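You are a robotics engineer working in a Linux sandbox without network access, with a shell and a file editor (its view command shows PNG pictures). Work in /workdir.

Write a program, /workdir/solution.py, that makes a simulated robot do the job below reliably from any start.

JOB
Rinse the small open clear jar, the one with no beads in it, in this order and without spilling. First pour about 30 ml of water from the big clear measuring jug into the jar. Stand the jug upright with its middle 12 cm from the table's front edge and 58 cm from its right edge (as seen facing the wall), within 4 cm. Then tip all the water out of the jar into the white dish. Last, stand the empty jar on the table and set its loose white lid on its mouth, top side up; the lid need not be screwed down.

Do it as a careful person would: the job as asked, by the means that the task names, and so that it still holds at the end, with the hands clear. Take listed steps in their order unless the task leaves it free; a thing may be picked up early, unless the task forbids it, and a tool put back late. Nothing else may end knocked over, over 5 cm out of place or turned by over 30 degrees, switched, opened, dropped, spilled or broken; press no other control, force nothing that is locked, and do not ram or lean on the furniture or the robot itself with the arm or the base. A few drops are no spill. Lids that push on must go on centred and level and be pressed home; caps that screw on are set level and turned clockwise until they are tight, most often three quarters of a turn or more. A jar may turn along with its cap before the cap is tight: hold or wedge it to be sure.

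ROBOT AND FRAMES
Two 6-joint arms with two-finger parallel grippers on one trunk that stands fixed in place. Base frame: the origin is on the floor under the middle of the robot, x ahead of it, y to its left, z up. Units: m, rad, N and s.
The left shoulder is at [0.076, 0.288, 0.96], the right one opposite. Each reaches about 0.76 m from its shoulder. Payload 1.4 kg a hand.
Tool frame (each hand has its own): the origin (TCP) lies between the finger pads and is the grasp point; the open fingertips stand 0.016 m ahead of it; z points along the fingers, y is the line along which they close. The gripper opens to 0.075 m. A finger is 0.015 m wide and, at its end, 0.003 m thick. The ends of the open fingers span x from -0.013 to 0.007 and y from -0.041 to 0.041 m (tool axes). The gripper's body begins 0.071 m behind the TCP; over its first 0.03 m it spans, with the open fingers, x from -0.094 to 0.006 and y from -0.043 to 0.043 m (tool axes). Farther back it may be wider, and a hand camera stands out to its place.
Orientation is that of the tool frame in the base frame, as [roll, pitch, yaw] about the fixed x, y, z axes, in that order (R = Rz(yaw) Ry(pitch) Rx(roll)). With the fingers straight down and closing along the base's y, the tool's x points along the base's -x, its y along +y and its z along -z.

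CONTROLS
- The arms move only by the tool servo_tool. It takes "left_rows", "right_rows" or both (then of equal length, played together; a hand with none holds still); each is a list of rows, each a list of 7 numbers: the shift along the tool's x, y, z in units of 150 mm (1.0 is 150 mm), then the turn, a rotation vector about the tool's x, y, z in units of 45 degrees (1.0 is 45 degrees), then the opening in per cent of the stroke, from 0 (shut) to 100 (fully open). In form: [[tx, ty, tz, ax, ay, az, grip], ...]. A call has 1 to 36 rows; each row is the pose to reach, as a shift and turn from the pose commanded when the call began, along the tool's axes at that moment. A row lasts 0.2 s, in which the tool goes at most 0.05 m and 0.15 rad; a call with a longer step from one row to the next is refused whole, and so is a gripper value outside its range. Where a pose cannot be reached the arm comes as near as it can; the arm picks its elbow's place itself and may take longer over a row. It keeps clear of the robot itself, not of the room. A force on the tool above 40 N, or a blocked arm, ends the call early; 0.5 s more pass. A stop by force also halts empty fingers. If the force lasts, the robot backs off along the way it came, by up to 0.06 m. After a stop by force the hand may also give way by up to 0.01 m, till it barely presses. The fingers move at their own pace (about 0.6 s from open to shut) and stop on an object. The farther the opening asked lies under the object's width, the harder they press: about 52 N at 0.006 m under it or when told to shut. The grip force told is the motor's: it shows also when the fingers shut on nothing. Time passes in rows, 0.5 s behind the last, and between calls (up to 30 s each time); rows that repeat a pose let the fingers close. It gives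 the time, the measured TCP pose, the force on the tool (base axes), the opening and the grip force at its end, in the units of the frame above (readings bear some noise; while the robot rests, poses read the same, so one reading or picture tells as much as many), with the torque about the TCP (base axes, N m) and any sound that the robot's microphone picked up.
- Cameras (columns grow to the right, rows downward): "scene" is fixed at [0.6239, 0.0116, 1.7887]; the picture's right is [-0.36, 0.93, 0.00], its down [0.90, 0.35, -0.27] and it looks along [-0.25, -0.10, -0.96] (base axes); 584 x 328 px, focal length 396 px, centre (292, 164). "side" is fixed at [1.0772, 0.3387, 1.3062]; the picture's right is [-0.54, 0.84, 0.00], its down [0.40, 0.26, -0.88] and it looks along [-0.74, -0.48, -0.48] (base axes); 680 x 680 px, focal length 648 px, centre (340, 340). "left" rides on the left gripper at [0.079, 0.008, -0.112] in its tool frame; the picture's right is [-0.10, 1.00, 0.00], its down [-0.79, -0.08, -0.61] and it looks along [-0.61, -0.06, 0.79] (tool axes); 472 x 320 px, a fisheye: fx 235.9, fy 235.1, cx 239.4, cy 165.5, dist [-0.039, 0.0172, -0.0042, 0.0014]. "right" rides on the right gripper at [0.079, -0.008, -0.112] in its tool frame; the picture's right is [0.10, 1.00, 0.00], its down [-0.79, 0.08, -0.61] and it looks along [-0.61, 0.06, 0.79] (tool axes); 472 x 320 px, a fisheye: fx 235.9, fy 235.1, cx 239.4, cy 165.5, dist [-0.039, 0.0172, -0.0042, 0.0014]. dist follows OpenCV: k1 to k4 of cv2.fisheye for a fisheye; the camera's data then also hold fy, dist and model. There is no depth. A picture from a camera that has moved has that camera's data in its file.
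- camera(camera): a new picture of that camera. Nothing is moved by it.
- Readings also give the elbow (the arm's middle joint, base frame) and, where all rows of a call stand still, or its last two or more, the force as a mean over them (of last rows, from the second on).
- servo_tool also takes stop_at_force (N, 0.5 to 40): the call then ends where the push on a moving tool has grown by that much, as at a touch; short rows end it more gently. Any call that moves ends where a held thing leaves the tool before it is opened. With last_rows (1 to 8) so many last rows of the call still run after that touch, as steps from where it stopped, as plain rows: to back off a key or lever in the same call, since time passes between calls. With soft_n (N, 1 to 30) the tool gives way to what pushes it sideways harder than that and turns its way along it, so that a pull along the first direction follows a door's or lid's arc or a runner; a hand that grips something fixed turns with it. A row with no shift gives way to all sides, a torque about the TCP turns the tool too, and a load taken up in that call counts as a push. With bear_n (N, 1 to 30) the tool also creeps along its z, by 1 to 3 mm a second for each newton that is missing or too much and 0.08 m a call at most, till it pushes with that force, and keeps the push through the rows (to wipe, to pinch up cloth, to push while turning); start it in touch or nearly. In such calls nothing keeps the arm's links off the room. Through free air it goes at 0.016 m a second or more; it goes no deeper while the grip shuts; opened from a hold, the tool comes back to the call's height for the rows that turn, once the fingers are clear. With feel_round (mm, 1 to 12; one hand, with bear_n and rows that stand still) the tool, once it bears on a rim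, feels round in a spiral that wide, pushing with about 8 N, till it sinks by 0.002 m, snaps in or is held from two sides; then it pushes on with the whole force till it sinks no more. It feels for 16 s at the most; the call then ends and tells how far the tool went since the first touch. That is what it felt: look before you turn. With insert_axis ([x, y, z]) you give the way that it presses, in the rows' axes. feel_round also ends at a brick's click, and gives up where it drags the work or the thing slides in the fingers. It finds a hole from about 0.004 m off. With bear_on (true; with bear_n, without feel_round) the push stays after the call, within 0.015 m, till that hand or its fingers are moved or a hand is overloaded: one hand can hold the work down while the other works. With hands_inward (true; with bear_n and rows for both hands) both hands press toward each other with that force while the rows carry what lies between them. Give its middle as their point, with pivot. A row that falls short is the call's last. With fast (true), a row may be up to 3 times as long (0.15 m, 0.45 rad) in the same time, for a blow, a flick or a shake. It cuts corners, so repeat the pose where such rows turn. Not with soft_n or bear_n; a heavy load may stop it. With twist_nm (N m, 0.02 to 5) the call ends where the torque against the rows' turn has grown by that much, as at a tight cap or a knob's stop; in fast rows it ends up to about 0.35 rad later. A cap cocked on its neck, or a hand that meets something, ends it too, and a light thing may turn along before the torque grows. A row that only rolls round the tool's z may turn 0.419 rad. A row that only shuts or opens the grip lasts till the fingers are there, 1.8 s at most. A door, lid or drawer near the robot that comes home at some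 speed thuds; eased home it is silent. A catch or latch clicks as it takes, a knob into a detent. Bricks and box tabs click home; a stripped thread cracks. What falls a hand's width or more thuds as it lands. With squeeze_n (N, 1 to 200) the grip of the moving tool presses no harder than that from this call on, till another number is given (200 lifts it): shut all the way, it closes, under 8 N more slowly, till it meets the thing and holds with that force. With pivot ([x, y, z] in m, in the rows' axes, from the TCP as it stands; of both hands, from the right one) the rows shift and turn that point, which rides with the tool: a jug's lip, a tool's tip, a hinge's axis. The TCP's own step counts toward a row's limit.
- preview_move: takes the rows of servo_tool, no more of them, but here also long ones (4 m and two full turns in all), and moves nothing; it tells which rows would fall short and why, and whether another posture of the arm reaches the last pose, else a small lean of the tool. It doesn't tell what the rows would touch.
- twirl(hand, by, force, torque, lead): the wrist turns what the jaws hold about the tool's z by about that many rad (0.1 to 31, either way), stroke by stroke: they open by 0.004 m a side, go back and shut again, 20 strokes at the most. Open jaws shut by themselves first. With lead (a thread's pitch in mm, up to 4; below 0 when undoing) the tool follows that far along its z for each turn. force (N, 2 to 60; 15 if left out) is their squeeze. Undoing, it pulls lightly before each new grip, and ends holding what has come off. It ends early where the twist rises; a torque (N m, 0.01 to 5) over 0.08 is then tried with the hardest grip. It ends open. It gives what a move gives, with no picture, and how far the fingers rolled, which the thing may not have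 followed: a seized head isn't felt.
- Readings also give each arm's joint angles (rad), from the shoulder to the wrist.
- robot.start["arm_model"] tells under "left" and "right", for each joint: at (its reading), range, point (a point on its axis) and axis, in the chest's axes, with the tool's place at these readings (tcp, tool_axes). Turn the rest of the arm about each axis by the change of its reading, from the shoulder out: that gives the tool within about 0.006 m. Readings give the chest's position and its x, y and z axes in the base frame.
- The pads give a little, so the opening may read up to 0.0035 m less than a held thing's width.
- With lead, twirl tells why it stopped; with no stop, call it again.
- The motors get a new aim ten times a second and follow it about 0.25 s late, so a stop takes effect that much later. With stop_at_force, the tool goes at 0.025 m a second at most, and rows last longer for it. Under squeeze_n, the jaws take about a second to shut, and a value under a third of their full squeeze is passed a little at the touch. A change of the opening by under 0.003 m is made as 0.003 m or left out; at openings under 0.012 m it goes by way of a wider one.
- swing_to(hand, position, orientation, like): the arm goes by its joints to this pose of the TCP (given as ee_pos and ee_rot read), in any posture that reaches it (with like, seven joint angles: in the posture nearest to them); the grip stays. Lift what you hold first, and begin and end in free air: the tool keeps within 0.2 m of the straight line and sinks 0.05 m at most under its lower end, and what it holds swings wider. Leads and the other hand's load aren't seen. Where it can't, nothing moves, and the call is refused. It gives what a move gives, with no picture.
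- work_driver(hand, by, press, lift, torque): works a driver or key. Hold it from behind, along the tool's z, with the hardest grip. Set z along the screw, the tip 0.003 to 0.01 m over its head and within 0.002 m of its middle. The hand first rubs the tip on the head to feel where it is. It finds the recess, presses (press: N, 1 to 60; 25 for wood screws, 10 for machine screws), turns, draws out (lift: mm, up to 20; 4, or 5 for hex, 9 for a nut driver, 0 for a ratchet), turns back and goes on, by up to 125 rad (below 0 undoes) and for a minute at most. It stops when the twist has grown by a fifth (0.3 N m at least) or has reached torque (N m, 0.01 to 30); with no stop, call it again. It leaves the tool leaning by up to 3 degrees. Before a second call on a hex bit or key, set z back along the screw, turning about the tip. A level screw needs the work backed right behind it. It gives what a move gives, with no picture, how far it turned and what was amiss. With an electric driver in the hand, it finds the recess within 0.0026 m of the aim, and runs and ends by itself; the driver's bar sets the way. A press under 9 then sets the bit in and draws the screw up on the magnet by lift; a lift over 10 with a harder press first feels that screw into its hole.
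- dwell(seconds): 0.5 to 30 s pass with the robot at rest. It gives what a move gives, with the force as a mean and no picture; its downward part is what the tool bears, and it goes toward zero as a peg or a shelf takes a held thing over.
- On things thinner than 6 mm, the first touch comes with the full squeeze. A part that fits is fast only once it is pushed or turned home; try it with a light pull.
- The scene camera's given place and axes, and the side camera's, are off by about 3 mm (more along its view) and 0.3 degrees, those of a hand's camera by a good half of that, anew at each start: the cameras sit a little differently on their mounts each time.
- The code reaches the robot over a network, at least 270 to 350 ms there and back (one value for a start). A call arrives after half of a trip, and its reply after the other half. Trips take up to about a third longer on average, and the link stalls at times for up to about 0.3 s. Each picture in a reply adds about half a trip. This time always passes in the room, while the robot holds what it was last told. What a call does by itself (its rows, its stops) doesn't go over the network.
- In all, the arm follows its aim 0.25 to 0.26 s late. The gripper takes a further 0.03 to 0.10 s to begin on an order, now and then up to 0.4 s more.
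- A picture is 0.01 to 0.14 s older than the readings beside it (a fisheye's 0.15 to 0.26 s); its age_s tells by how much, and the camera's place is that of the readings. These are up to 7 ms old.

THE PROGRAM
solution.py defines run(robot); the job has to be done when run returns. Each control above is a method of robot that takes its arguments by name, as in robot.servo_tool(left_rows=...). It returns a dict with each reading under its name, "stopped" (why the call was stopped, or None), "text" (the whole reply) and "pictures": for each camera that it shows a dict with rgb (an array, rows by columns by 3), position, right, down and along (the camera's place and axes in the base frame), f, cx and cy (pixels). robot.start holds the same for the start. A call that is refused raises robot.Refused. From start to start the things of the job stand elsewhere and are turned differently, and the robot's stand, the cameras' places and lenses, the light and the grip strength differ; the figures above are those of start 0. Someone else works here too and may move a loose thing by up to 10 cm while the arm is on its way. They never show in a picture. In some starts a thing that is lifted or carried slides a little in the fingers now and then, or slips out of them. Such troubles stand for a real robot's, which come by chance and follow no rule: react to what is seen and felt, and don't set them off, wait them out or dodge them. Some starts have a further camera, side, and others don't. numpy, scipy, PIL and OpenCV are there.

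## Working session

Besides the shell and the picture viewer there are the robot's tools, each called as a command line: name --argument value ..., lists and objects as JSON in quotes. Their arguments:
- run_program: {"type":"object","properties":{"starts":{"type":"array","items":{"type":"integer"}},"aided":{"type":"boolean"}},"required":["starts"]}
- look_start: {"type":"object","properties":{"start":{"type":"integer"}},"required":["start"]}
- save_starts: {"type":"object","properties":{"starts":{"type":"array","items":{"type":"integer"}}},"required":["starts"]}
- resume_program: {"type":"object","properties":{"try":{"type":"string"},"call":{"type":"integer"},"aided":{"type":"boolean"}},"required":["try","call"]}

Start 0 reads:
clock: 0.0
left_ee_pos: [0.2447, 0.1196, 1.033]
left_ee_rot: [-3.138, -0.002, 3.138]
left_force: [0.4, 1.2, -0.3]
left_ft_torque: [0.02, 0.03, 0.0]
left_gripper_width: 0.075
left_finger_force: 0.1
left_joint angles: [0.667, 0.091, 0.0, 1.52, 1.531, 1.567, 0.661]
left_elbow: [0.0953, 0.273, 1.2229]
right_ee_pos: [0.2671, -0.4555, 1.0305]
right_ee_rot: [-3.131, -0.003, 3.136]
right_force: [-0.2, 0.2, 0.8]
right_ft_torque: [0.0, 0.02, 0.01]
right_gripper_width: 0.075
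right_finger_force: 0.0
right_joint angles: [-0.55, 0.105, 0.0, 1.515, 1.52, 1.581, -0.545]
right_elbow: [0.1001, -0.3251, 1.223]
chest position: [-0.0, -0.0, 0.9599]
chest axes: [[1.0, -0.0002, 0.0], [0.0002, 1.0, 0.0], [0.0, 0.0, 1.0]]
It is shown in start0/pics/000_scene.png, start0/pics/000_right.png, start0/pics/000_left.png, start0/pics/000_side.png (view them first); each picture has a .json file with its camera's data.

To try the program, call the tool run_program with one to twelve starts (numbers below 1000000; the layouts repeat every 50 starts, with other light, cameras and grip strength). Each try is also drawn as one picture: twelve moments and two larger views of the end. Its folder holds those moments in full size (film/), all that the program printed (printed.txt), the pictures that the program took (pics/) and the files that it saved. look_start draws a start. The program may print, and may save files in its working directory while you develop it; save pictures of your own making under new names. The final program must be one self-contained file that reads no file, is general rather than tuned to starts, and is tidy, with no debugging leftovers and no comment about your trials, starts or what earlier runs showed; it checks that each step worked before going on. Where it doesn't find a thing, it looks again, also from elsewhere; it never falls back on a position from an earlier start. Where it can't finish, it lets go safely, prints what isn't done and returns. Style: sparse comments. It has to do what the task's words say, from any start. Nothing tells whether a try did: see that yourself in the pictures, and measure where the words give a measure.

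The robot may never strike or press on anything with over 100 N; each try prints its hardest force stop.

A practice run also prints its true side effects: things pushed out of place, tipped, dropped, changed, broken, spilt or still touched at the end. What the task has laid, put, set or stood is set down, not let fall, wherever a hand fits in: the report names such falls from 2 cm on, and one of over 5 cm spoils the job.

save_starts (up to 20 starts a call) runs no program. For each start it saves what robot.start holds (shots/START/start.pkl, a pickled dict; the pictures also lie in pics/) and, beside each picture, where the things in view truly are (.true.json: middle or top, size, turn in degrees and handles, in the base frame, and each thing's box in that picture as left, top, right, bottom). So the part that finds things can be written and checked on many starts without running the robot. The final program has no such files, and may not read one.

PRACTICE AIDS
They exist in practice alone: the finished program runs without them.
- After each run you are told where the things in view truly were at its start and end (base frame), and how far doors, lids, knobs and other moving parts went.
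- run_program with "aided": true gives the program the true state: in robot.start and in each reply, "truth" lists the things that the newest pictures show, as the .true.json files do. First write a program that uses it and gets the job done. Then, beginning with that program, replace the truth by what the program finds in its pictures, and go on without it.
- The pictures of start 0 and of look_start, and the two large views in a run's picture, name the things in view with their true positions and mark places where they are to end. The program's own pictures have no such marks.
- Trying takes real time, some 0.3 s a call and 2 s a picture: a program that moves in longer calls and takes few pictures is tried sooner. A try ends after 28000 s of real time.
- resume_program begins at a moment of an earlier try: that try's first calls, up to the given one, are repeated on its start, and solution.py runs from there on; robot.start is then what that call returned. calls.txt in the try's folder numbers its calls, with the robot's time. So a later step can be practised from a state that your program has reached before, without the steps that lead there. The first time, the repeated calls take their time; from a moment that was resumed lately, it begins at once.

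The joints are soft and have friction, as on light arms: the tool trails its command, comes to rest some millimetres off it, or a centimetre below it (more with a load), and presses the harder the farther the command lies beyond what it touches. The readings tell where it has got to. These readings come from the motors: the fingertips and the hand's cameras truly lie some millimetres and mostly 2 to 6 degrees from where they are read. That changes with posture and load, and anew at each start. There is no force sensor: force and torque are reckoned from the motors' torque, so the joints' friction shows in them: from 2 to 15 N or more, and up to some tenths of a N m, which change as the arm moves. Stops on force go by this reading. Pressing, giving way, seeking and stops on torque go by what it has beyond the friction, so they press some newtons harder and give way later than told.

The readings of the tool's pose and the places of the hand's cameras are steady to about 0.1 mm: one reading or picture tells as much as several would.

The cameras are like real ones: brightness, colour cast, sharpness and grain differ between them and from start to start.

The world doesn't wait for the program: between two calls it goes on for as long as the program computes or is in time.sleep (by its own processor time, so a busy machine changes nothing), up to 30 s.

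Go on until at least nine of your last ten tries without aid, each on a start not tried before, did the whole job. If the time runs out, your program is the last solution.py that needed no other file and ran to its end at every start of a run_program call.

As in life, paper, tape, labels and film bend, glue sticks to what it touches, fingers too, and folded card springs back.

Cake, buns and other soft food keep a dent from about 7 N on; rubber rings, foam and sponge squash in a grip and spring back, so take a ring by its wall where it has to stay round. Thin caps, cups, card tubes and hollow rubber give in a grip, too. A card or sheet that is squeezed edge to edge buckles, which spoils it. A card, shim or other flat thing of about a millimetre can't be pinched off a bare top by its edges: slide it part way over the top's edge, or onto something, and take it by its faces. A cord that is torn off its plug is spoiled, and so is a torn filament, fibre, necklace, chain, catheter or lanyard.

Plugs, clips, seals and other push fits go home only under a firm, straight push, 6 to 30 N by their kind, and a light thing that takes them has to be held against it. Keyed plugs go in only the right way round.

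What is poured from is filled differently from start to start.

```bash
cd /workdir; ls -laR . | head -50; cat start0/pics/*.json; nproc; free -g; python3 -c "import cv2, scipy, numpy; print(cv2.__version__, scipy.__version__, numpy.__version__)"
```

```text
.:
total 16
drwxr-xr-x  4 agent agent 4096 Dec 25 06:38 .
drwxr-xr-x 22 root  root  4096 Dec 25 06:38 ..
drwxr-xr-x  2 agent agent 4096 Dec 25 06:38 pics
drwxr-xr-x  3 agent agent 4096 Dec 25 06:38 start0

./pics:
total 8
drwxr-xr-x 2 agent agent 4096 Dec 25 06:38 .
drwxr-xr-x 4 agent agent 4096 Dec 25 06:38 ..

./start0:
total 12
drwxr-xr-x 3 agent agent 4096 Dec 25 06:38 .
drwxr-xr-x 4 agent agent 4096 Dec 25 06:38 ..
drwxr-xr-x 2 agent agent 4096 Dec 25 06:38 pics

./start0/pics:
total 1244
drwxr-xr-x 2 agent agent   4096 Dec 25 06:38 .
drwxr-xr-x 3 agent agent   4096 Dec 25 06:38 ..
-rw-r--r-- 1 agent agent    274 Jan  1  1970 000_left.json
-rw-r--r-- 1 agent agent 222468 Jan  1  1970 000_left.png
-rw-r--r-- 1 agent agent    275 Jan  1  1970 000_right.json
-rw-r--r-- 1 agent agent 171385 Jan  1  1970 000_right.png
-rw-r--r-- 1 agent agent    198 Jan  1  1970 000_scene.json
-rw-r--r-- 1 agent agent 298583 Jan  1  1970 000_scene.png
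-rw-r--r-- 1 agent agent    196 Jan  1  1970 000_side.json
-rw-r--r-- 1 agent agent 549266 Jan  1  1970 000_side.png
{"position": [0.1669, 0.1293, 1.1458], "right": [0.1015, 0.9948, -0.0027], "down": [0.7878, -0.0787, 0.611], "along": [0.6076, -0.0641, -0.7917], "f": 235.9, "cx": 239.4, "cy": 165.5, "fy": 235.1, "dist": [-0.039, 0.0172, -0.0042, 0.0014], "model": "fisheye", "age_s": 0.21}{"position": [0.1883, -0.4624, 1.1432], "right": [-0.0931, 0.9956, -0.0083], "down": [0.7898, 0.0789, 0.6083], "along": [0.6062, 0.0501, -0.7937], "f": 235.9, "cx": 239.4, "cy": 165.5, "fy": 235.1, "dist": [-0.039, 0.0172, -0.0042, 0.0014], "model": "fisheye", "age_s": 0.18}{"position": [0.6239, 0.0116, 1.7887], "right": [-0.3603, 0.9329, 0.0], "down": [0.8981, 0.3468, -0.2704], "along": [-0.2523, -0.0974, -0.9627], "f": 395.7, "cx": 292.0, "cy": 164.0, "age_s": 0.048}{"position": [1.0772, 0.3387, 1.3062], "right": [-0.5442, 0.839, 0.0], "down": [0.3991, 0.2589, -0.8796], "along": [-0.738, -0.4787, -0.4757], "f": 648.1, "cx": 340.0, "cy": 340.0, "age_s": 0.064}2
               total        used        free      shared  buff/cache   available
Mem:               3           0           3           0           0           3
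Swap:              0           0           0
4.12.0 1.16.1 2.3.5
```

View /workdir/start0/pics/000_scene.png

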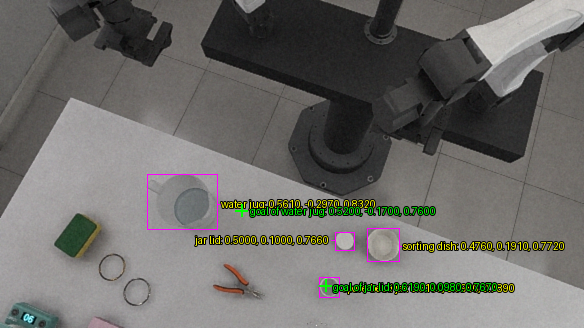

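View /workdir/start0/pics/000_side.png

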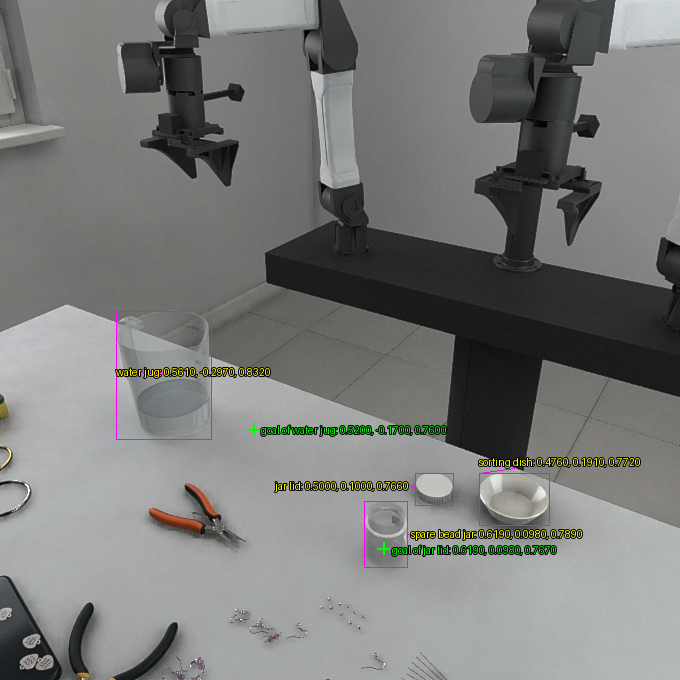

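View /workdir/start0/pics/000_left.png

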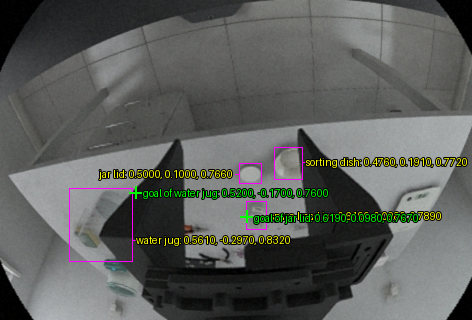

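View /workdir/start0/pics/000_right.png

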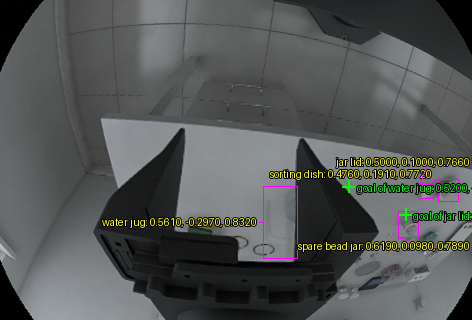

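save_starts --starts '[0,1,2,3,4,5,6,7,8,9,10,11,12,13,14,15,16,17,18,19]'

```text
shots/0: start.pkl, pics/000_scene.true.json, pics/000_right.true.json, pics/000_left.true.json, pics/000_side.true.json
shots/1: start.pkl, pics/000_scene.true.json, pics/000_right.true.json, pics/000_left.true.json, pics/000_side.true.json
shots/2: start.pkl, pics/000_scene.true.json, pics/000_right.true.json, pics/000_left.true.json, pics/000_side.true.json
shots/3: start.pkl, pics/000_scene.true.json, pics/000_right.true.json, pics/000_left.true.json, pics/000_side.true.json
shots/4: start.pkl, pics/000_scene.true.json, pics/000_right.true.json, pics/000_left.true.json, pics/000_side.true.json
start 5: the simulator could not run this start; take another
shots/6: start.pkl, pics/000_scene.true.json, pics/000_right.true.json, pics/000_left.true.json, pics/000_side.true.json
shots/7: start.pkl, pics/000_scene.true.json, pics/000_right.true.json, pics/000_left.true.json, pics/000_side.true.json
shots/8: start.pkl, pics/000_scene.true.json, pics/000_right.true.json, pics/000_left.true.json, pics/000_side.true.json
shots/9: start.pkl, pics/000_scene.true.json, pics/000_right.true.json, pics/000_left.true.json, pics/000_side.true.json
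shots/10: start.pkl, pics/000_scene.true.json, pics/000_right.true.json, pics/000_left.true.json, pics/000_side.true.json
shots/11: start.pkl, pics/000_scene.true.json, pics/000_right.true.json, pics/000_left.true.json, pics/000_side.true.json
shots/12: start.pkl, pics/000_scene.true.json, pics/000_right.true.json, pics/000_left.true.json, pics/000_side.true.json
shots/13: start.pkl, pics/000_scene.true.json, pics/000_right.true.json, pics/000_left.true.json, pics/000_side.true.json
shots/14: start.pkl, pics/000_scene.true.json, pics/000_right.true.json, pics/000_left.true.json, pics/000_side.true.json
shots/15: start.pkl, pics/000_scene.true.json, pics/000_right.true.json, pics/000_left.true.json, pics/000_side.true.json
shots/16: start.pkl, pics/000_scene.true.json, pics/000_right.true.json, pics/000_left.true.json, pics/000_side.true.json
shots/17: start.pkl, pics/000_scene.true.json, pics/000_right.true.json, pics/000_left.true.json, pics/000_side.true.json
shots/18: start.pkl, pics/000_scene.true.json, pics/000_right.true.json, pics/000_left.true.json, pics/000_side.true.json
shots/19: start.pkl, pics/000_scene.true.json, pics/000_right.true.json, pics/000_left.true.json, pics/000_side.true.json
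```

save_starts --starts '[20,21,22,23,24,25,26,27,28,29,30,31,32,33,34,35,36,37,38,39]'

```text
shots/20: start.pkl, pics/000_scene.true.json, pics/000_right.true.json, pics/000_left.true.json, pics/000_side.true.json
shots/21: start.pkl, pics/000_scene.true.json, pics/000_right.true.json, pics/000_left.true.json, pics/000_side.true.json
shots/22: start.pkl, pics/000_scene.true.json, pics/000_right.true.json, pics/000_left.true.json, pics/000_side.true.json
shots/23: start.pkl, pics/000_scene.true.json, pics/000_right.true.json, pics/000_left.true.json, pics/000_side.true.json
shots/24: start.pkl, pics/000_scene.true.json, pics/000_right.true.json, pics/000_left.true.json, pics/000_side.true.json
shots/25: start.pkl, pics/000_scene.true.json, pics/000_right.true.json, pics/000_left.true.json, pics/000_side.true.json
shots/26: start.pkl, pics/000_scene.true.json, pics/000_right.true.json, pics/000_left.true.json, pics/000_side.true.json
shots/27: start.pkl, pics/000_scene.true.json, pics/000_right.true.json, pics/000_left.true.json, pics/000_side.true.json
shots/28: start.pkl, pics/000_scene.true.json, pics/000_right.true.json, pics/000_left.true.json, pics/000_side.true.json
shots/29: start.pkl, pics/000_scene.true.json, pics/000_right.true.json, pics/000_left.true.json, pics/000_side.true.json
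shots/30: start.pkl, pics/000_scene.true.json, pics/000_right.true.json, pics/000_left.true.json, pics/000_side.true.json
shots/31: start.pkl, pics/000_scene.true.json, pics/000_right.true.json, pics/000_left.true.json, pics/000_side.true.json
shots/32: start.pkl, pics/000_scene.true.json, pics/000_right.true.json, pics/000_left.true.json, pics/000_side.true.json
shots/33: start.pkl, pics/000_scene.true.json, pics/000_right.true.json, pics/000_left.true.json, pics/000_side.true.json
shots/34: start.pkl, pics/000_scene.true.json, pics/000_right.true.json, pics/000_left.true.json, pics/000_side.true.json
shots/35: start.pkl, pics/000_scene.true.json, pics/000_right.true.json, pics/000_left.true.json, pics/000_side.true.json
shots/36: start.pkl, pics/000_scene.true.json, pics/000_right.true.json, pics/000_left.true.json, pics/000_side.true.json
shots/37: start.pkl, pics/000_scene.true.json, pics/000_right.true.json, pics/000_left.true.json, pics/000_side.true.json
shots/38: start.pkl, pics/000_scene.true.json, pics/000_right.true.json, pics/000_left.true.json, pics/000_side.true.json
shots/39: start.pkl, pics/000_scene.true.json, pics/000_right.true.json, pics/000_left.true.json, pics/000_side.true.json
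```

```bash
cd /workdir; ls shots/0 shots/0/pics; cat shots/0/pics/000_scene.true.json; echo; python3 -c "
import pickle
d=pickle.load(open('shots/0/start.pkl','rb'))
for k,v in d.items():
    if k=='pictures':
        for c,p in v.items():
            print(c,{a:(b if a!='rgb' else b.shape) for a,b in p.items()})
    else: print(k,repr(v))
"
```

```text
shots/0:
pics
start.pkl

shots/0/pics:
000_left.json
000_left.png
000_left.true.json
000_right.json
000_right.png
000_right.true.json
000_scene.json
000_scene.png
000_scene.true.json
000_side.json
000_side.png
000_side.true.json
{"time_s": 0.0, "things": [{"name": "water jug", "centre": [0.561, -0.297, 0.832], "size": [0.173, 0.12, 0.145], "yaw": -95.0, "tilt": 0, "foot_top_z": [0.76, 0.905], "handles": [[0.554, -0.377, 0.84]], "box": [147, 174, 217, 229]}, {"name": "spare bead jar", "centre": [0.619, 0.098, 0.789], "size": [0.046, 0.046, 0.058], "yaw": -128.0, "tilt": 0, "foot_top_z": [0.76, 0.818], "box": [319, 277, 339, 297]}, {"name": "work table", "top": [0.8, 0.0, 0.76], "size": [1.44, 0.74], "yaw": -90.0}, {"name": "sorting dish", "centre": [0.476, 0.191, 0.772], "size": [0.08, 0.078, 0.023], "yaw": -60.0, "tilt": 0, "foot_top_z": [0.76, 0.783], "box": [367, 228, 399, 261]}, {"name": "jar lid", "centre": [0.5, 0.1, 0.766], "size": [0.045, 0.045, 0.012], "yaw": -90.0, "tilt": 0, "foot_top_z": [0.76, 0.772], "box": [335, 232, 354, 250]}]}
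stopped None
text 'clock: 0.0\nleft_ee_pos: [0.2447, 0.1196, 1.033]\nleft_ee_rot: [-3.138, -0.002, 3.138]\nleft_force: [0.4, 1.2, -0.3]\nleft_ft_torque: [0.02, 0.03, 0.0]\nleft_gripper_width: 0.075\nleft_finger_force: 0.1\nleft_joint angles: [0.667, 0.091, 0.0, 1.52, 1.531, 1.567, 0.661]\nleft_elbow: [0.0953, 0.273, 1.2229]\nright_ee_pos: [0.2671, -0.4555, 1.0305]\nright_ee_rot: [-3.131, -0.003, 3.136]\nright_force: [-0.2, 0.2, 0.8]\nright_ft_torque: [0.0, 0.02, 0.01]\nright_gripper_width: 0.075\nright_finger_force: 0.0\nright_joint angles: [-0.55, 0.105, 0.0, 1.515, 1.52, 1.581, -0.545]\nright_elbow: [0.1001, -0.3251, 1.223]\nchest position: [-0.0, -0.0, 0.9599]\nchest axes: [[1.0, -0.0002, 0.0], [0.0002, 1.0, 0.0], [0.0, 0.0, 1.0]]'
clock 0.0
left_ee_pos [0.2447, 0.1196, 1.033]
left_ee_rot [-3.138, -0.002, 3.138]
left_force [0.4, 1.2, -0.3]
left_ft_torque [0.02, 0.03, 0.0]
left_gripper_width 0.075
left_finger_force 0.1
left_joint angles [0.667, 0.091, 0.0, 1.52, 1.531, 1.567, 0.661]
left_elbow [0.0953, 0.273, 1.2229]
right_ee_pos [0.2671, -0.4555, 1.0305]
right_ee_rot [-3.131, -0.003, 3.136]
right_force [-0.2, 0.2, 0.8]
right_ft_torque [0.0, 0.02, 0.01]
right_gripper_width 0.075
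right_finger_force 0.0
right_joint angles [-0.55, 0.105, 0.0, 1.515, 1.52, 1.581, -0.545]
right_elbow [0.1001, -0.3251, 1.223]
chest position [-0.0, -0.0, 0.9599]
chest axes [[1.0, -0.0002, 0.0], [0.0002, 1.0, 0.0], [0.0, 0.0, 1.0]]
scene {'position': array([0.6239, 0.0116, 1.7887]), 'right': array([-0.3603,  0.9329,  0.    ]), 'down': array([ 0.8981,  0.3468, -0.2704]), 'along': array([-0.2523, -0.0974, -0.9627]), 'f': 395.7, 'cx': 292.0, 'cy': 164.0, 'age_s': 0.048, 'rgb': (328, 584, 3)}
right {'position': array([ 0.1883, -0.4624,  1.1432]), 'right': array([-0.0931,  0.9956, -0.0083]), 'down': array([0.7898, 0.0789, 0.6083]), 'along': array([ 0.6062,  0.0501, -0.7937]), 'f': 235.9, 'cx': 239.4, 'cy': 165.5, 'fy': 235.1, 'dist': array([-0.039 ,  0.0172, -0.0042,  0.0014]), 'model': 'fisheye', 'age_s': 0.18, 'rgb': (320, 472, 3)}
left {'position': array([0.1669, 0.1293, 1.1458]), 'right': array([ 0.1015,  0.9948, -0.0027]), 'down': array([ 0.7878, -0.0787,  0.611 ]), 'along': array([ 0.6076, -0.0641, -0.7917]), 'f': 235.9, 'cx': 239.4, 'cy': 165.5, 'fy': 235.1, 'dist': array([-0.039 ,  0.0172, -0.0042,  0.0014]), 'model': 'fisheye', 'age_s': 0.21, 'rgb': (320, 472, 3)}
side {'position': array([1.0772, 0.3387, 1.3062]), 'right': array([-0.5442,  0.839 ,  0.    ]), 'down': array([ 0.3991,  0.2589, -0.8796]), 'along': array([-0.738 , -0.4787, -0.4757]), 'f': 648.1, 'cx': 340.0, 'cy': 340.0, 'age_s': 0.064, 'rgb': (680, 680, 3)}
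arm_model {'left': {'at': [0.66602, 0.09076, 0.0, 1.51931, 1.5303, 1.56696, 0.66218], 'range': [[-2.58309, 3.01942], [-1.53589, 2.05949], [0.0, 0.0], [0.03491, 3.05433], [-1.53589, 1.53589], [0.03491, 3.10669], [-2.05949, 2.05949]], 'point': [[0.06, 0.3, -0.0409], [0.0757, 0.2876, 0.0], [0.0757, 0.2876, 0.0], [0.0945, 0.2728, 0.2629], [0.2889, 0.1201, 0.3132], [0.32, 0.0957, 0.2393], [0.2889, 0.12, 0.2039]], 'axis': [[0.0, 0.0, -1.0], [0.6178, 0.7863, 0.0], [0.0, 0.0, 0.0], [0.6178, 0.7863, 0.0], [0.6178, 0.7863, 0.0], [0.7863, -0.6178, 0.001], [0.0016, 0.0037, 1.0]], 'slides': [False, False, False, False, False, False, False], 'tcp': [0.2447, 0.1196, 0.073], 'tool_axes': [[-1.0, 0.0039, 0.0016], [0.0039, 1.0, -0.0037], [-0.0016, -0.0037, -1.0]]}, 'right': {'at': [-0.54926, 0.10437, 0.0, 1.51495, 1.52036, 1.58109, -0.54507], 'range': [[-2.58309, 3.01942], [-1.53589, 2.05949], [0.0, 0.0], [0.03491, 3.05433], [-1.53589, 1.53589], [0.03491, 3.10669], [-2.05949, 2.05949]], 'point': [[0.06, -0.3, -0.0409], [0.0771, -0.3104, 0.0], [0.0771, -0.3104, 0.0], [0.1005, -0.3248, 0.2626], [0.3117, -0.4541, 0.3107], [0.3455, -0.4748, 0.2367], [0.3117, -0.4545, 0.2014]], 'axis': [[0.0, 0.0, 1.0], [0.5221, 0.8529, 0.0], [0.0, 0.0, 0.0], [0.5221, 0.8529, 0.0], [0.5221, 0.8529, 0.0], [-0.8529, 0.5221, -0.0021], [-0.0035, -0.0098, -0.9999]], 'slides': [False, False, False, False, False, False, False], 'tcp': [0.2672, -0.4556, 0.0705], 'tool_axes': [[-1.0, 0.0042, 0.0035], [0.0042, 0.9999, -0.0099], [-0.0035, -0.0098, -0.9999]]}}
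```

```bash
cd /workdir; mkdir -p dev; cat > dev/summ.py <<'E'
import json,glob,pickle,os,numpy as np
for s in sorted(int(x) for x in os.listdir('shots')):
    if not os.path.exists(f'shots/{s}/start.pkl'): continue
    d=pickle.load(open(f'shots/{s}/start.pkl','rb'))
    T={}
    vis={}
    for f in glob.glob(f'shots/{s}/pics/*.true.json'):
        for t in json.load(open(f))['things']:
            T[t['name']]=t; vis.setdefault(t['name'],[]).append(f.split('_')[-1][:2])
    print(s,list(d['pictures']), 'scene',d['pictures']['scene']['position'],d['pictures']['scene']['f'],d['pictures']['scene']['rgb'].shape, 'chest',d['chest position'])
    for n,t in sorted(T.items()):
        print('    ',n,t.get('centre',t.get('top')),t['size'],t['yaw'],t.get('handles',''),vis[n])
E
python3 dev/summ.py | head -130
```

```text
0 ['scene', 'right', 'left', 'side'] scene [0.6239 0.0116 1.7887] 395.7 (328, 584, 3) chest [-0.0, -0.0, 0.9599]
     jar lid [0.5, 0.1, 0.766] [0.045, 0.045, 0.012] -90.0  ['si', 'sc', 'ri', 'le']
     sorting dish [0.476, 0.191, 0.772] [0.08, 0.078, 0.023] -60.0  ['si', 'sc', 'ri', 'le']
     spare bead jar [0.619, 0.098, 0.789] [0.046, 0.046, 0.058] -128.0  ['si', 'sc', 'ri', 'le']
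     water jug [0.561, -0.297, 0.832] [0.173, 0.12, 0.145] -95.0 [[0.554, -0.377, 0.84]] ['si', 'sc', 'ri', 'le']
     work table [0.8, 0.0, 0.76] [1.44, 0.74] -90.0  ['si', 'sc', 'ri', 'le']
1 ['scene', 'right', 'left', 'side'] scene [0.6862 0.1531 1.7708] 450.6 (328, 584, 3) chest [0.0001, -0.0, 0.9601]
     brass bangle [0.67, -0.32, 0.762] [0.068, 0.068, 0.006] -90.0  ['si', 'sc', 'ri', 'le']
     ear hook [0.642, 0.255, 0.761] [0.023, 0.017, 0.004] -35.0  ['si', 'sc', 'ri', 'le']
     gift box [0.82, -0.26, 0.773] [0.07, 0.07, 0.026] -90.0  ['si', 'sc', 'ri', 'le']
     gift box lid [0.82, -0.26, 0.781] [0.074, 0.074, 0.012] -90.0  ['si', 'sc', 'ri', 'le']
     jar lid [0.4, 0.2, 0.766] [0.045, 0.045, 0.012] -90.0  ['si', 'sc', 'ri', 'le']
     round-nose pliers [0.607, -0.001, 0.766] [0.129, 0.033, 0.012] -90.0  ['si', 'sc', 'ri', 'le']Traceback (most recent call last):
  File "/workdir/dev/summ.py", line 12, in <module>
    print('    ',n,t.get('centre',t.get('top')),t['size'],t['yaw'],t.get('handles',''),vis[n])
                                                ~^^^^^^^^
KeyError: 'size'
```

save_starts --starts '[40,41,42,43,44,45,46,47,48,49,55]'

```text
shots/40: start.pkl, pics/000_scene.true.json, pics/000_right.true.json, pics/000_left.true.json, pics/000_side.true.json
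shots/41: start.pkl, pics/000_scene.true.json, pics/000_right.true.json, pics/000_left.true.json, pics/000_side.true.json
shots/42: start.pkl, pics/000_scene.true.json, pics/000_right.true.json, pics/000_left.true.json, pics/000_side.true.json
shots/43: start.pkl, pics/000_scene.true.json, pics/000_right.true.json, pics/000_left.true.json, pics/000_side.true.json
shots/44: start.pkl, pics/000_scene.true.json, pics/000_right.true.json, pics/000_left.true.json, pics/000_side.true.json
shots/45: start.pkl, pics/000_scene.true.json, pics/000_right.true.json, pics/000_left.true.json, pics/000_side.true.json
shots/46: start.pkl, pics/000_scene.true.json, pics/000_right.true.json, pics/000_left.true.json, pics/000_side.true.json
shots/47: start.pkl, pics/000_scene.true.json, pics/000_right.true.json, pics/000_left.true.json, pics/000_side.true.json
shots/48: start.pkl, pics/000_scene.true.json, pics/000_right.true.json, pics/000_left.true.json, pics/000_side.true.json
shots/49: start.pkl, pics/000_scene.true.json, pics/000_right.true.json, pics/000_left.true.json, pics/000_side.true.json
start 55: the simulator could not run this start; take another
```

```bash
cd /workdir; cat > dev/summ.py <<'E'
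import json,glob,pickle,os,numpy as np
names={}
for s in sorted(int(x) for x in os.listdir('shots')):
    if not os.path.exists(f'shots/{s}/start.pkl'): continue
    d=pickle.load(open(f'shots/{s}/start.pkl','rb'))
    T={}
    vis={}
    for f in glob.glob(f'shots/{s}/pics/*.true.json'):
        for t in json.load(open(f))['things']:
            T[t['name']]=t; vis.setdefault(t['name'],[]).append(f.split('_')[-1][:2])
    for n in T: names[n]=names.get(n,0)+1
    o=f"{s} {'S' if 'side' in d['pictures'] else '-'} "
    for n in ['work table','water jug','spare bead jar','jar lid','sorting dish']:
        t=T.get(n)
        if t is None: o+=' | NONE'; continue
        c=t.get('centre',t.get('top'))
        o+=f" | {c[0]:.3f} {c[1]:.3f}"
        if n in('work table','water jug'): o+=f" {t['yaw']:.0f}"
        if n=='work table': o+=f" z{c[2]}"
        if 'sc' not in vis[n]: o+='(!sc)'
    print(o, T['water jug']['size'],T['spare bead jar']['size'][1:],T['jar lid']['size'][1:],T['sorting dish']['size'][1:])
print(names)
E
python3 dev/summ.py
```

```text
0 S  | 0.800 0.000 -90 z0.76 | 0.561 -0.297 -95 | 0.619 0.098 | 0.500 0.100 | 0.476 0.191 [0.173, 0.12, 0.145] [0.046, 0.058] [0.045, 0.012] [0.078, 0.023]
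1 S  | 0.700 0.100 -90 z0.76 | 0.547 -0.219 180 | 0.439 0.116 | 0.400 0.200 | 0.484 0.358 [0.173, 0.12, 0.145] [0.046, 0.058] [0.045, 0.012] [0.078, 0.023]
2 S  | 0.700 0.000 -90 z0.76 | 0.443 -0.232 102 | 0.414 -0.030 | 0.400 0.100 | 0.630 0.330 [0.173, 0.12, 0.145] [0.046, 0.058] [0.045, 0.012] [0.078, 0.023]
3 S  | 0.750 0.000 -90 z0.76 | 0.489 -0.247 69 | 0.396 0.013 | 0.450 0.100 | 0.760 0.420 [0.173, 0.12, 0.145] [0.046, 0.058] [0.045, 0.012] [0.078, 0.023]
4 S  | 0.700 0.050 -90 z0.76 | 0.374 -0.233 109 | 0.528 0.059 | 0.400 0.150 | 0.507 0.331 [0.173, 0.12, 0.145] [0.046, 0.058] [0.045, 0.012] [0.078, 0.023]
6 S  | 0.750 0.100 -90 z0.76 | 0.549 -0.159 -83 | 0.523 0.066 | 0.450 0.200 | 0.539 0.314 [0.173, 0.12, 0.145] [0.046, 0.058] [0.045, 0.012] [0.078, 0.023]
7 S  | 0.700 0.100 -90 z0.76 | 0.533 -0.205 -49 | 0.548 0.087 | 0.400 0.200 | 0.532 0.225 [0.173, 0.12, 0.145] [0.046, 0.058] [0.045, 0.012] [0.078, 0.023]
8 S  | 0.700 0.100 -90 z0.76 | 0.518 -0.148 3 | 0.422 0.116 | 0.400 0.200 | 0.524 0.293 [0.173, 0.12, 0.145] [0.046, 0.058] [0.045, 0.012] [0.078, 0.023]
9 S  | 0.800 0.000 -90 z0.76 | 0.470 -0.282 74 | 0.571 0.028 | 0.500 0.100 | 0.810 0.420 [0.173, 0.12, 0.145] [0.046, 0.058] [0.045, 0.012] [0.078, 0.023]
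10 S  | 0.750 0.100 -90 z0.76 | 0.547 -0.223 -49 | 0.591 0.091 | 0.450 0.200 | 0.503 0.348 [0.173, 0.12, 0.145] [0.046, 0.058] [0.045, 0.012] [0.078, 0.023]
11 S  | 0.800 0.100 -90 z0.76 | 0.473 -0.204 -157 | 0.608 0.119 | 0.500 0.200 | 0.623 0.212 [0.173, 0.12, 0.145] [0.046, 0.058] [0.045, 0.012] [0.078, 0.023]
12 S  | 0.750 0.000 -90 z0.76 | 0.490 -0.288 82 | 0.445 -0.008 | 0.450 0.100 | 0.760 0.420 [0.173, 0.12, 0.145] [0.046, 0.058] [0.045, 0.012] [0.078, 0.023]
13 S  | 0.750 0.050 -90 z0.76 | 0.539 -0.261 84 | 0.491 0.048 | 0.450 0.150 | 0.587 0.179 [0.173, 0.12, 0.145] [0.046, 0.058] [0.045, 0.012] [0.078, 0.023]
14 S  | 0.700 0.050 -90 z0.76 | 0.565 -0.204 172 | 0.347 0.074 | 0.400 0.150 | 0.480 0.241 [0.173, 0.12, 0.145] [0.046, 0.058] [0.045, 0.012] [0.078, 0.023]
15 S  | 0.750 0.050 -90 z0.76 | 0.562 -0.225 164 | 0.427 0.022 | 0.450 0.150 | 0.568 0.174 [0.173, 0.12, 0.145] [0.046, 0.058] [0.045, 0.012] [0.078, 0.023]
16 S  | 0.800 0.100 -90 z0.76 | 0.551 -0.129 89 | 0.479 0.055 | 0.500 0.200 | 0.610 0.218 [0.173, 0.12, 0.145] [0.046, 0.058] [0.045, 0.012] [0.078, 0.023]
17 S  | 0.700 0.050 -90 z0.76 | 0.377 -0.216 54 | 0.469 0.164 | 0.400 0.150 | 0.465 0.332 [0.173, 0.12, 0.145] [0.046, 0.058] [0.045, 0.012] [0.078, 0.023]
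18 S  | 0.800 0.050 -90 z0.76 | 0.488 -0.267 -126 | 0.687 0.071 | 0.500 0.150 | 0.622 0.237 [0.173, 0.12, 0.145] [0.046, 0.058] [0.045, 0.012] [0.078, 0.023]
19 S  | 0.700 0.050 -90 z0.76 | 0.464 -0.225 -66 | 0.327 0.116 | 0.400 0.150 | 0.495 0.305 [0.173, 0.12, 0.145] [0.046, 0.058] [0.045, 0.012] [0.078, 0.023]
20 S  | 0.700 0.050 -90 z0.76 | 0.408 -0.192 40 | 0.502 0.028 | 0.400 0.150 | 0.511 0.214 [0.173, 0.12, 0.145] [0.046, 0.058] [0.045, 0.012] [0.078, 0.023]
21 S  | 0.750 0.000 -90 z0.76 | 0.515 -0.294 174 | 0.406 0.016 | 0.450 0.100 | 0.551 0.139 [0.173, 0.12, 0.145] [0.046, 0.058] [0.045, 0.012] [0.078, 0.023]
22 S  | 0.750 0.050 -90 z0.76 | 0.496 -0.204 -146 | 0.592 0.038 | 0.450 0.150 | 0.605 0.236 [0.173, 0.12, 0.145] [0.046, 0.058] [0.045, 0.012] [0.078, 0.023]
23 S  | 0.750 0.050 -90 z0.76 | 0.481 -0.236 -113 | 0.402 0.045 | 0.450 0.150 | 0.479 0.282 [0.173, 0.12, 0.145] [0.046, 0.058] [0.045, 0.012] [0.078, 0.023]
24 S  | 0.800 0.000 -90 z0.76 | 0.545 -0.239 94 | 0.658 0.018 | 0.500 0.100 | 0.620 0.181 [0.173, 0.12, 0.145] [0.046, 0.058] [0.045, 0.012] [0.078, 0.023]
25 S  | 0.750 0.000 -90 z0.76 | 0.524 -0.282 95 | 0.592 -0.034 | 0.450 0.100 | 0.534 0.120 [0.173, 0.12, 0.145] [0.046, 0.058] [0.045, 0.012] [0.078, 0.023]
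26 S  | 0.800 0.050 -90 z0.76 | 0.605 -0.260 151 | 0.464 0.053 | 0.500 0.150 | 0.573 0.288 [0.173, 0.12, 0.145] [0.046, 0.058] [0.045, 0.012] [0.078, 0.023]
27 S  | 0.700 0.100 -90 z0.76 | 0.479 -0.207 167 | 0.351 0.097 | 0.400 0.200 | 0.526 0.381 [0.173, 0.12, 0.145] [0.046, 0.058] [0.045, 0.012] [0.078, 0.023]
28 S  | 0.700 0.050 -90 z0.76 | 0.550 -0.252 6 | 0.492 0.115 | 0.400 0.150 | 0.533 0.210 [0.173, 0.12, 0.145] [0.046, 0.058] [0.045, 0.012] [0.078, 0.023]
29 S  | 0.700 0.000 -90 z0.76 | 0.391 -0.311 68 | 0.377 0.014 | 0.400 0.100 | 0.630 0.330 [0.173, 0.12, 0.145] [0.046, 0.058] [0.045, 0.012] [0.078, 0.023]
30 S  | 0.700 0.050 -90 z0.76 | 0.430 -0.245 167 | 0.558 0.101 | 0.400 0.150 | 0.521 0.278 [0.173, 0.12, 0.145] [0.046, 0.058] [0.045, 0.012] [0.078, 0.023]
31 S  | 0.800 0.000 -90 z0.76 | 0.587 -0.171 176 | 0.462 -0.030 | 0.500 0.100 | 0.517 0.202 [0.173, 0.12, 0.145] [0.046, 0.058] [0.045, 0.012] [0.078, 0.023]
32 S  | 0.750 0.000 -90 z0.76 | 0.551 -0.283 -146 | 0.551 0.045 | 0.450 0.100 | 0.760 0.420 [0.173, 0.12, 0.145] [0.046, 0.058] [0.045, 0.012] [0.078, 0.023]
33 S  | 0.800 0.100 -90 z0.76 | 0.609 -0.173 90 | 0.554 0.085 | 0.500 0.200 | 0.549 0.294 [0.173, 0.12, 0.145] [0.046, 0.058] [0.045, 0.012] [0.078, 0.023]
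34 S  | 0.700 0.000 -90 z0.76 | 0.513 -0.283 42 | 0.472 0.046 | 0.400 0.100 | 0.457 0.205 [0.173, 0.12, 0.145] [0.046, 0.058] [0.045, 0.012] [0.078, 0.023]
35 S  | 0.800 0.050 -90 z0.76 | 0.569 -0.258 -107 | 0.635 0.066 | 0.500 0.150 | 0.505 0.251 [0.173, 0.12, 0.145] [0.046, 0.058] [0.045, 0.012] [0.078, 0.023]
36 S  | 0.700 0.050 -90 z0.76 | 0.546 -0.255 -171 | 0.520 0.043 | 0.400 0.150 | 0.504 0.343 [0.173, 0.12, 0.145] [0.046, 0.058] [0.045, 0.012] [0.078, 0.023]
37 S  | 0.800 0.100 -90 z0.76 | 0.591 -0.164 180 | 0.468 0.098 | 0.500 0.200 | 0.610 0.342 [0.173, 0.12, 0.145] [0.046, 0.058] [0.045, 0.012] [0.078, 0.023]
38 S  | 0.800 0.000 -90 z0.76 | 0.630 -0.282 105 | 0.447 0.004 | 0.500 0.100 | 0.523 0.252 [0.173, 0.12, 0.145] [0.046, 0.058] [0.045, 0.012] [0.078, 0.023]
39 S  | 0.750 0.050 -90 z0.76 | 0.424 -0.228 -64 | 0.607 0.066 | 0.450 0.150 | 0.564 0.284 [0.173, 0.12, 0.145] [0.046, 0.058] [0.045, 0.012] [0.078, 0.023]
40 S  | 0.750 0.100 -90 z0.76 | 0.584 -0.182 169 | 0.429 0.115 | 0.450 0.200 | 0.581 0.274 [0.173, 0.12, 0.145] [0.046, 0.058] [0.045, 0.012] [0.078, 0.023]
41 S  | 0.750 0.050 -90 z0.76 | 0.581 -0.230 106 | 0.431 0.031 | 0.450 0.150 | 0.489 0.271 [0.173, 0.12, 0.145] [0.046, 0.058] [0.045, 0.012] [0.078, 0.023]
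42 S  | 0.800 0.100 -90 z0.76 | 0.652 -0.180 -150 | 0.551 0.086 | 0.500 0.200 | 0.626 0.339 [0.173, 0.12, 0.145] [0.046, 0.058] [0.045, 0.012] [0.078, 0.023]
43 S  | 0.800 0.000 -90 z0.76 | 0.600 -0.288 137 | 0.526 0.004 | 0.500 0.100 | 0.648 0.097 [0.173, 0.12, 0.145] [0.046, 0.058] [0.045, 0.012] [0.078, 0.023]
44 S  | 0.750 0.050 -90 z0.76 | 0.537 -0.217 -173 | 0.417 0.054 | 0.450 0.150 | 0.491 0.265 [0.173, 0.12, 0.145] [0.046, 0.058] [0.045, 0.012] [0.078, 0.023]
45 S  | 0.700 0.000 -90 z0.76 | 0.403 -0.262 -174 | 0.554 0.032 | 0.400 0.100 | 0.630 0.330 [0.173, 0.12, 0.145] [0.046, 0.058] [0.045, 0.012] [0.078, 0.023]
46 S  | 0.700 0.050 -90 z0.76 | 0.467 -0.252 21 | 0.492 0.079 | 0.400 0.150 | 0.451 0.248 [0.173, 0.12, 0.145] [0.046, 0.058] [0.045, 0.012] [0.078, 0.023]
47 S  | 0.700 0.000 -90 z0.76 | 0.414 -0.288 32 | 0.337 0.036 | 0.400 0.100 | 0.486 0.234 [0.173, 0.12, 0.145] [0.046, 0.058] [0.045, 0.012] [0.078, 0.023]
48 S  | 0.800 0.000 -90 z0.76 | 0.660 -0.261 2 | 0.651 -0.092 | 0.500 0.100 | 0.492 0.194 [0.173, 0.12, 0.145] [0.046, 0.058] [0.045, 0.012] [0.078, 0.023]
49 S  | 0.750 0.050 -90 z0.76 | 0.505 -0.247 -89 | 0.381 0.018 | 0.450 0.150 | 0.561 0.187 [0.173, 0.12, 0.145] [0.046, 0.058] [0.045, 0.012] [0.078, 0.023]
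{'water jug': 49, 'spare bead jar': 49, 'work table': 49, 'sorting dish': 49, 'jar lid': 49, 'sponge': 30, 'brass bangle': 29, 'steel bangle': 26, 'round-nose pliers handle': 31, 'round-nose pliers': 30, 'gift box lid': 9, 'gift box': 9, 'ear hook': 3, 'head pin': 1, 'kitchen scale tare button': 4, 'phone': 3, 'cleaner start key': 1, 'flat-nose pliers': 1, 'flat-nose pliers handle': 1, 'bead link': 2, 'heart charm': 1, 'cleaner time key': 2}
```

```bash
cd /workdir; cat > dev/mont.py <<'E'
import pickle,sys,numpy as np,cv2
cam=sys.argv[1]; ss=[int(x) for x in sys.argv[3:]]; nc=int(sys.argv[2])
ims=[]
for s in ss:
    d=pickle.load(open(f'shots/{s}/start.pkl','rb'))
    im=d['pictures'][cam]['rgb'][:,:,::-1].copy()
    cv2.putText(im,str(s),(5,20),0,0.7,(0,255,255),2)
    ims.append(im)
while len(ims)%nc: ims.append(ims[0]*0)
cv2.imwrite('dev/m.png',np.vstack([np.hstack(ims[i:i+nc]) for i in range(0,len(ims),nc)]))
E
python3 dev/mont.py scene 3 0 1 2 3 4 6 7 8 9 10 11 12; cp dev/m.png dev/m1.png;  python3 dev/mont.py side 3 0 1 2 3 4 6
```

```text
(no output)
```

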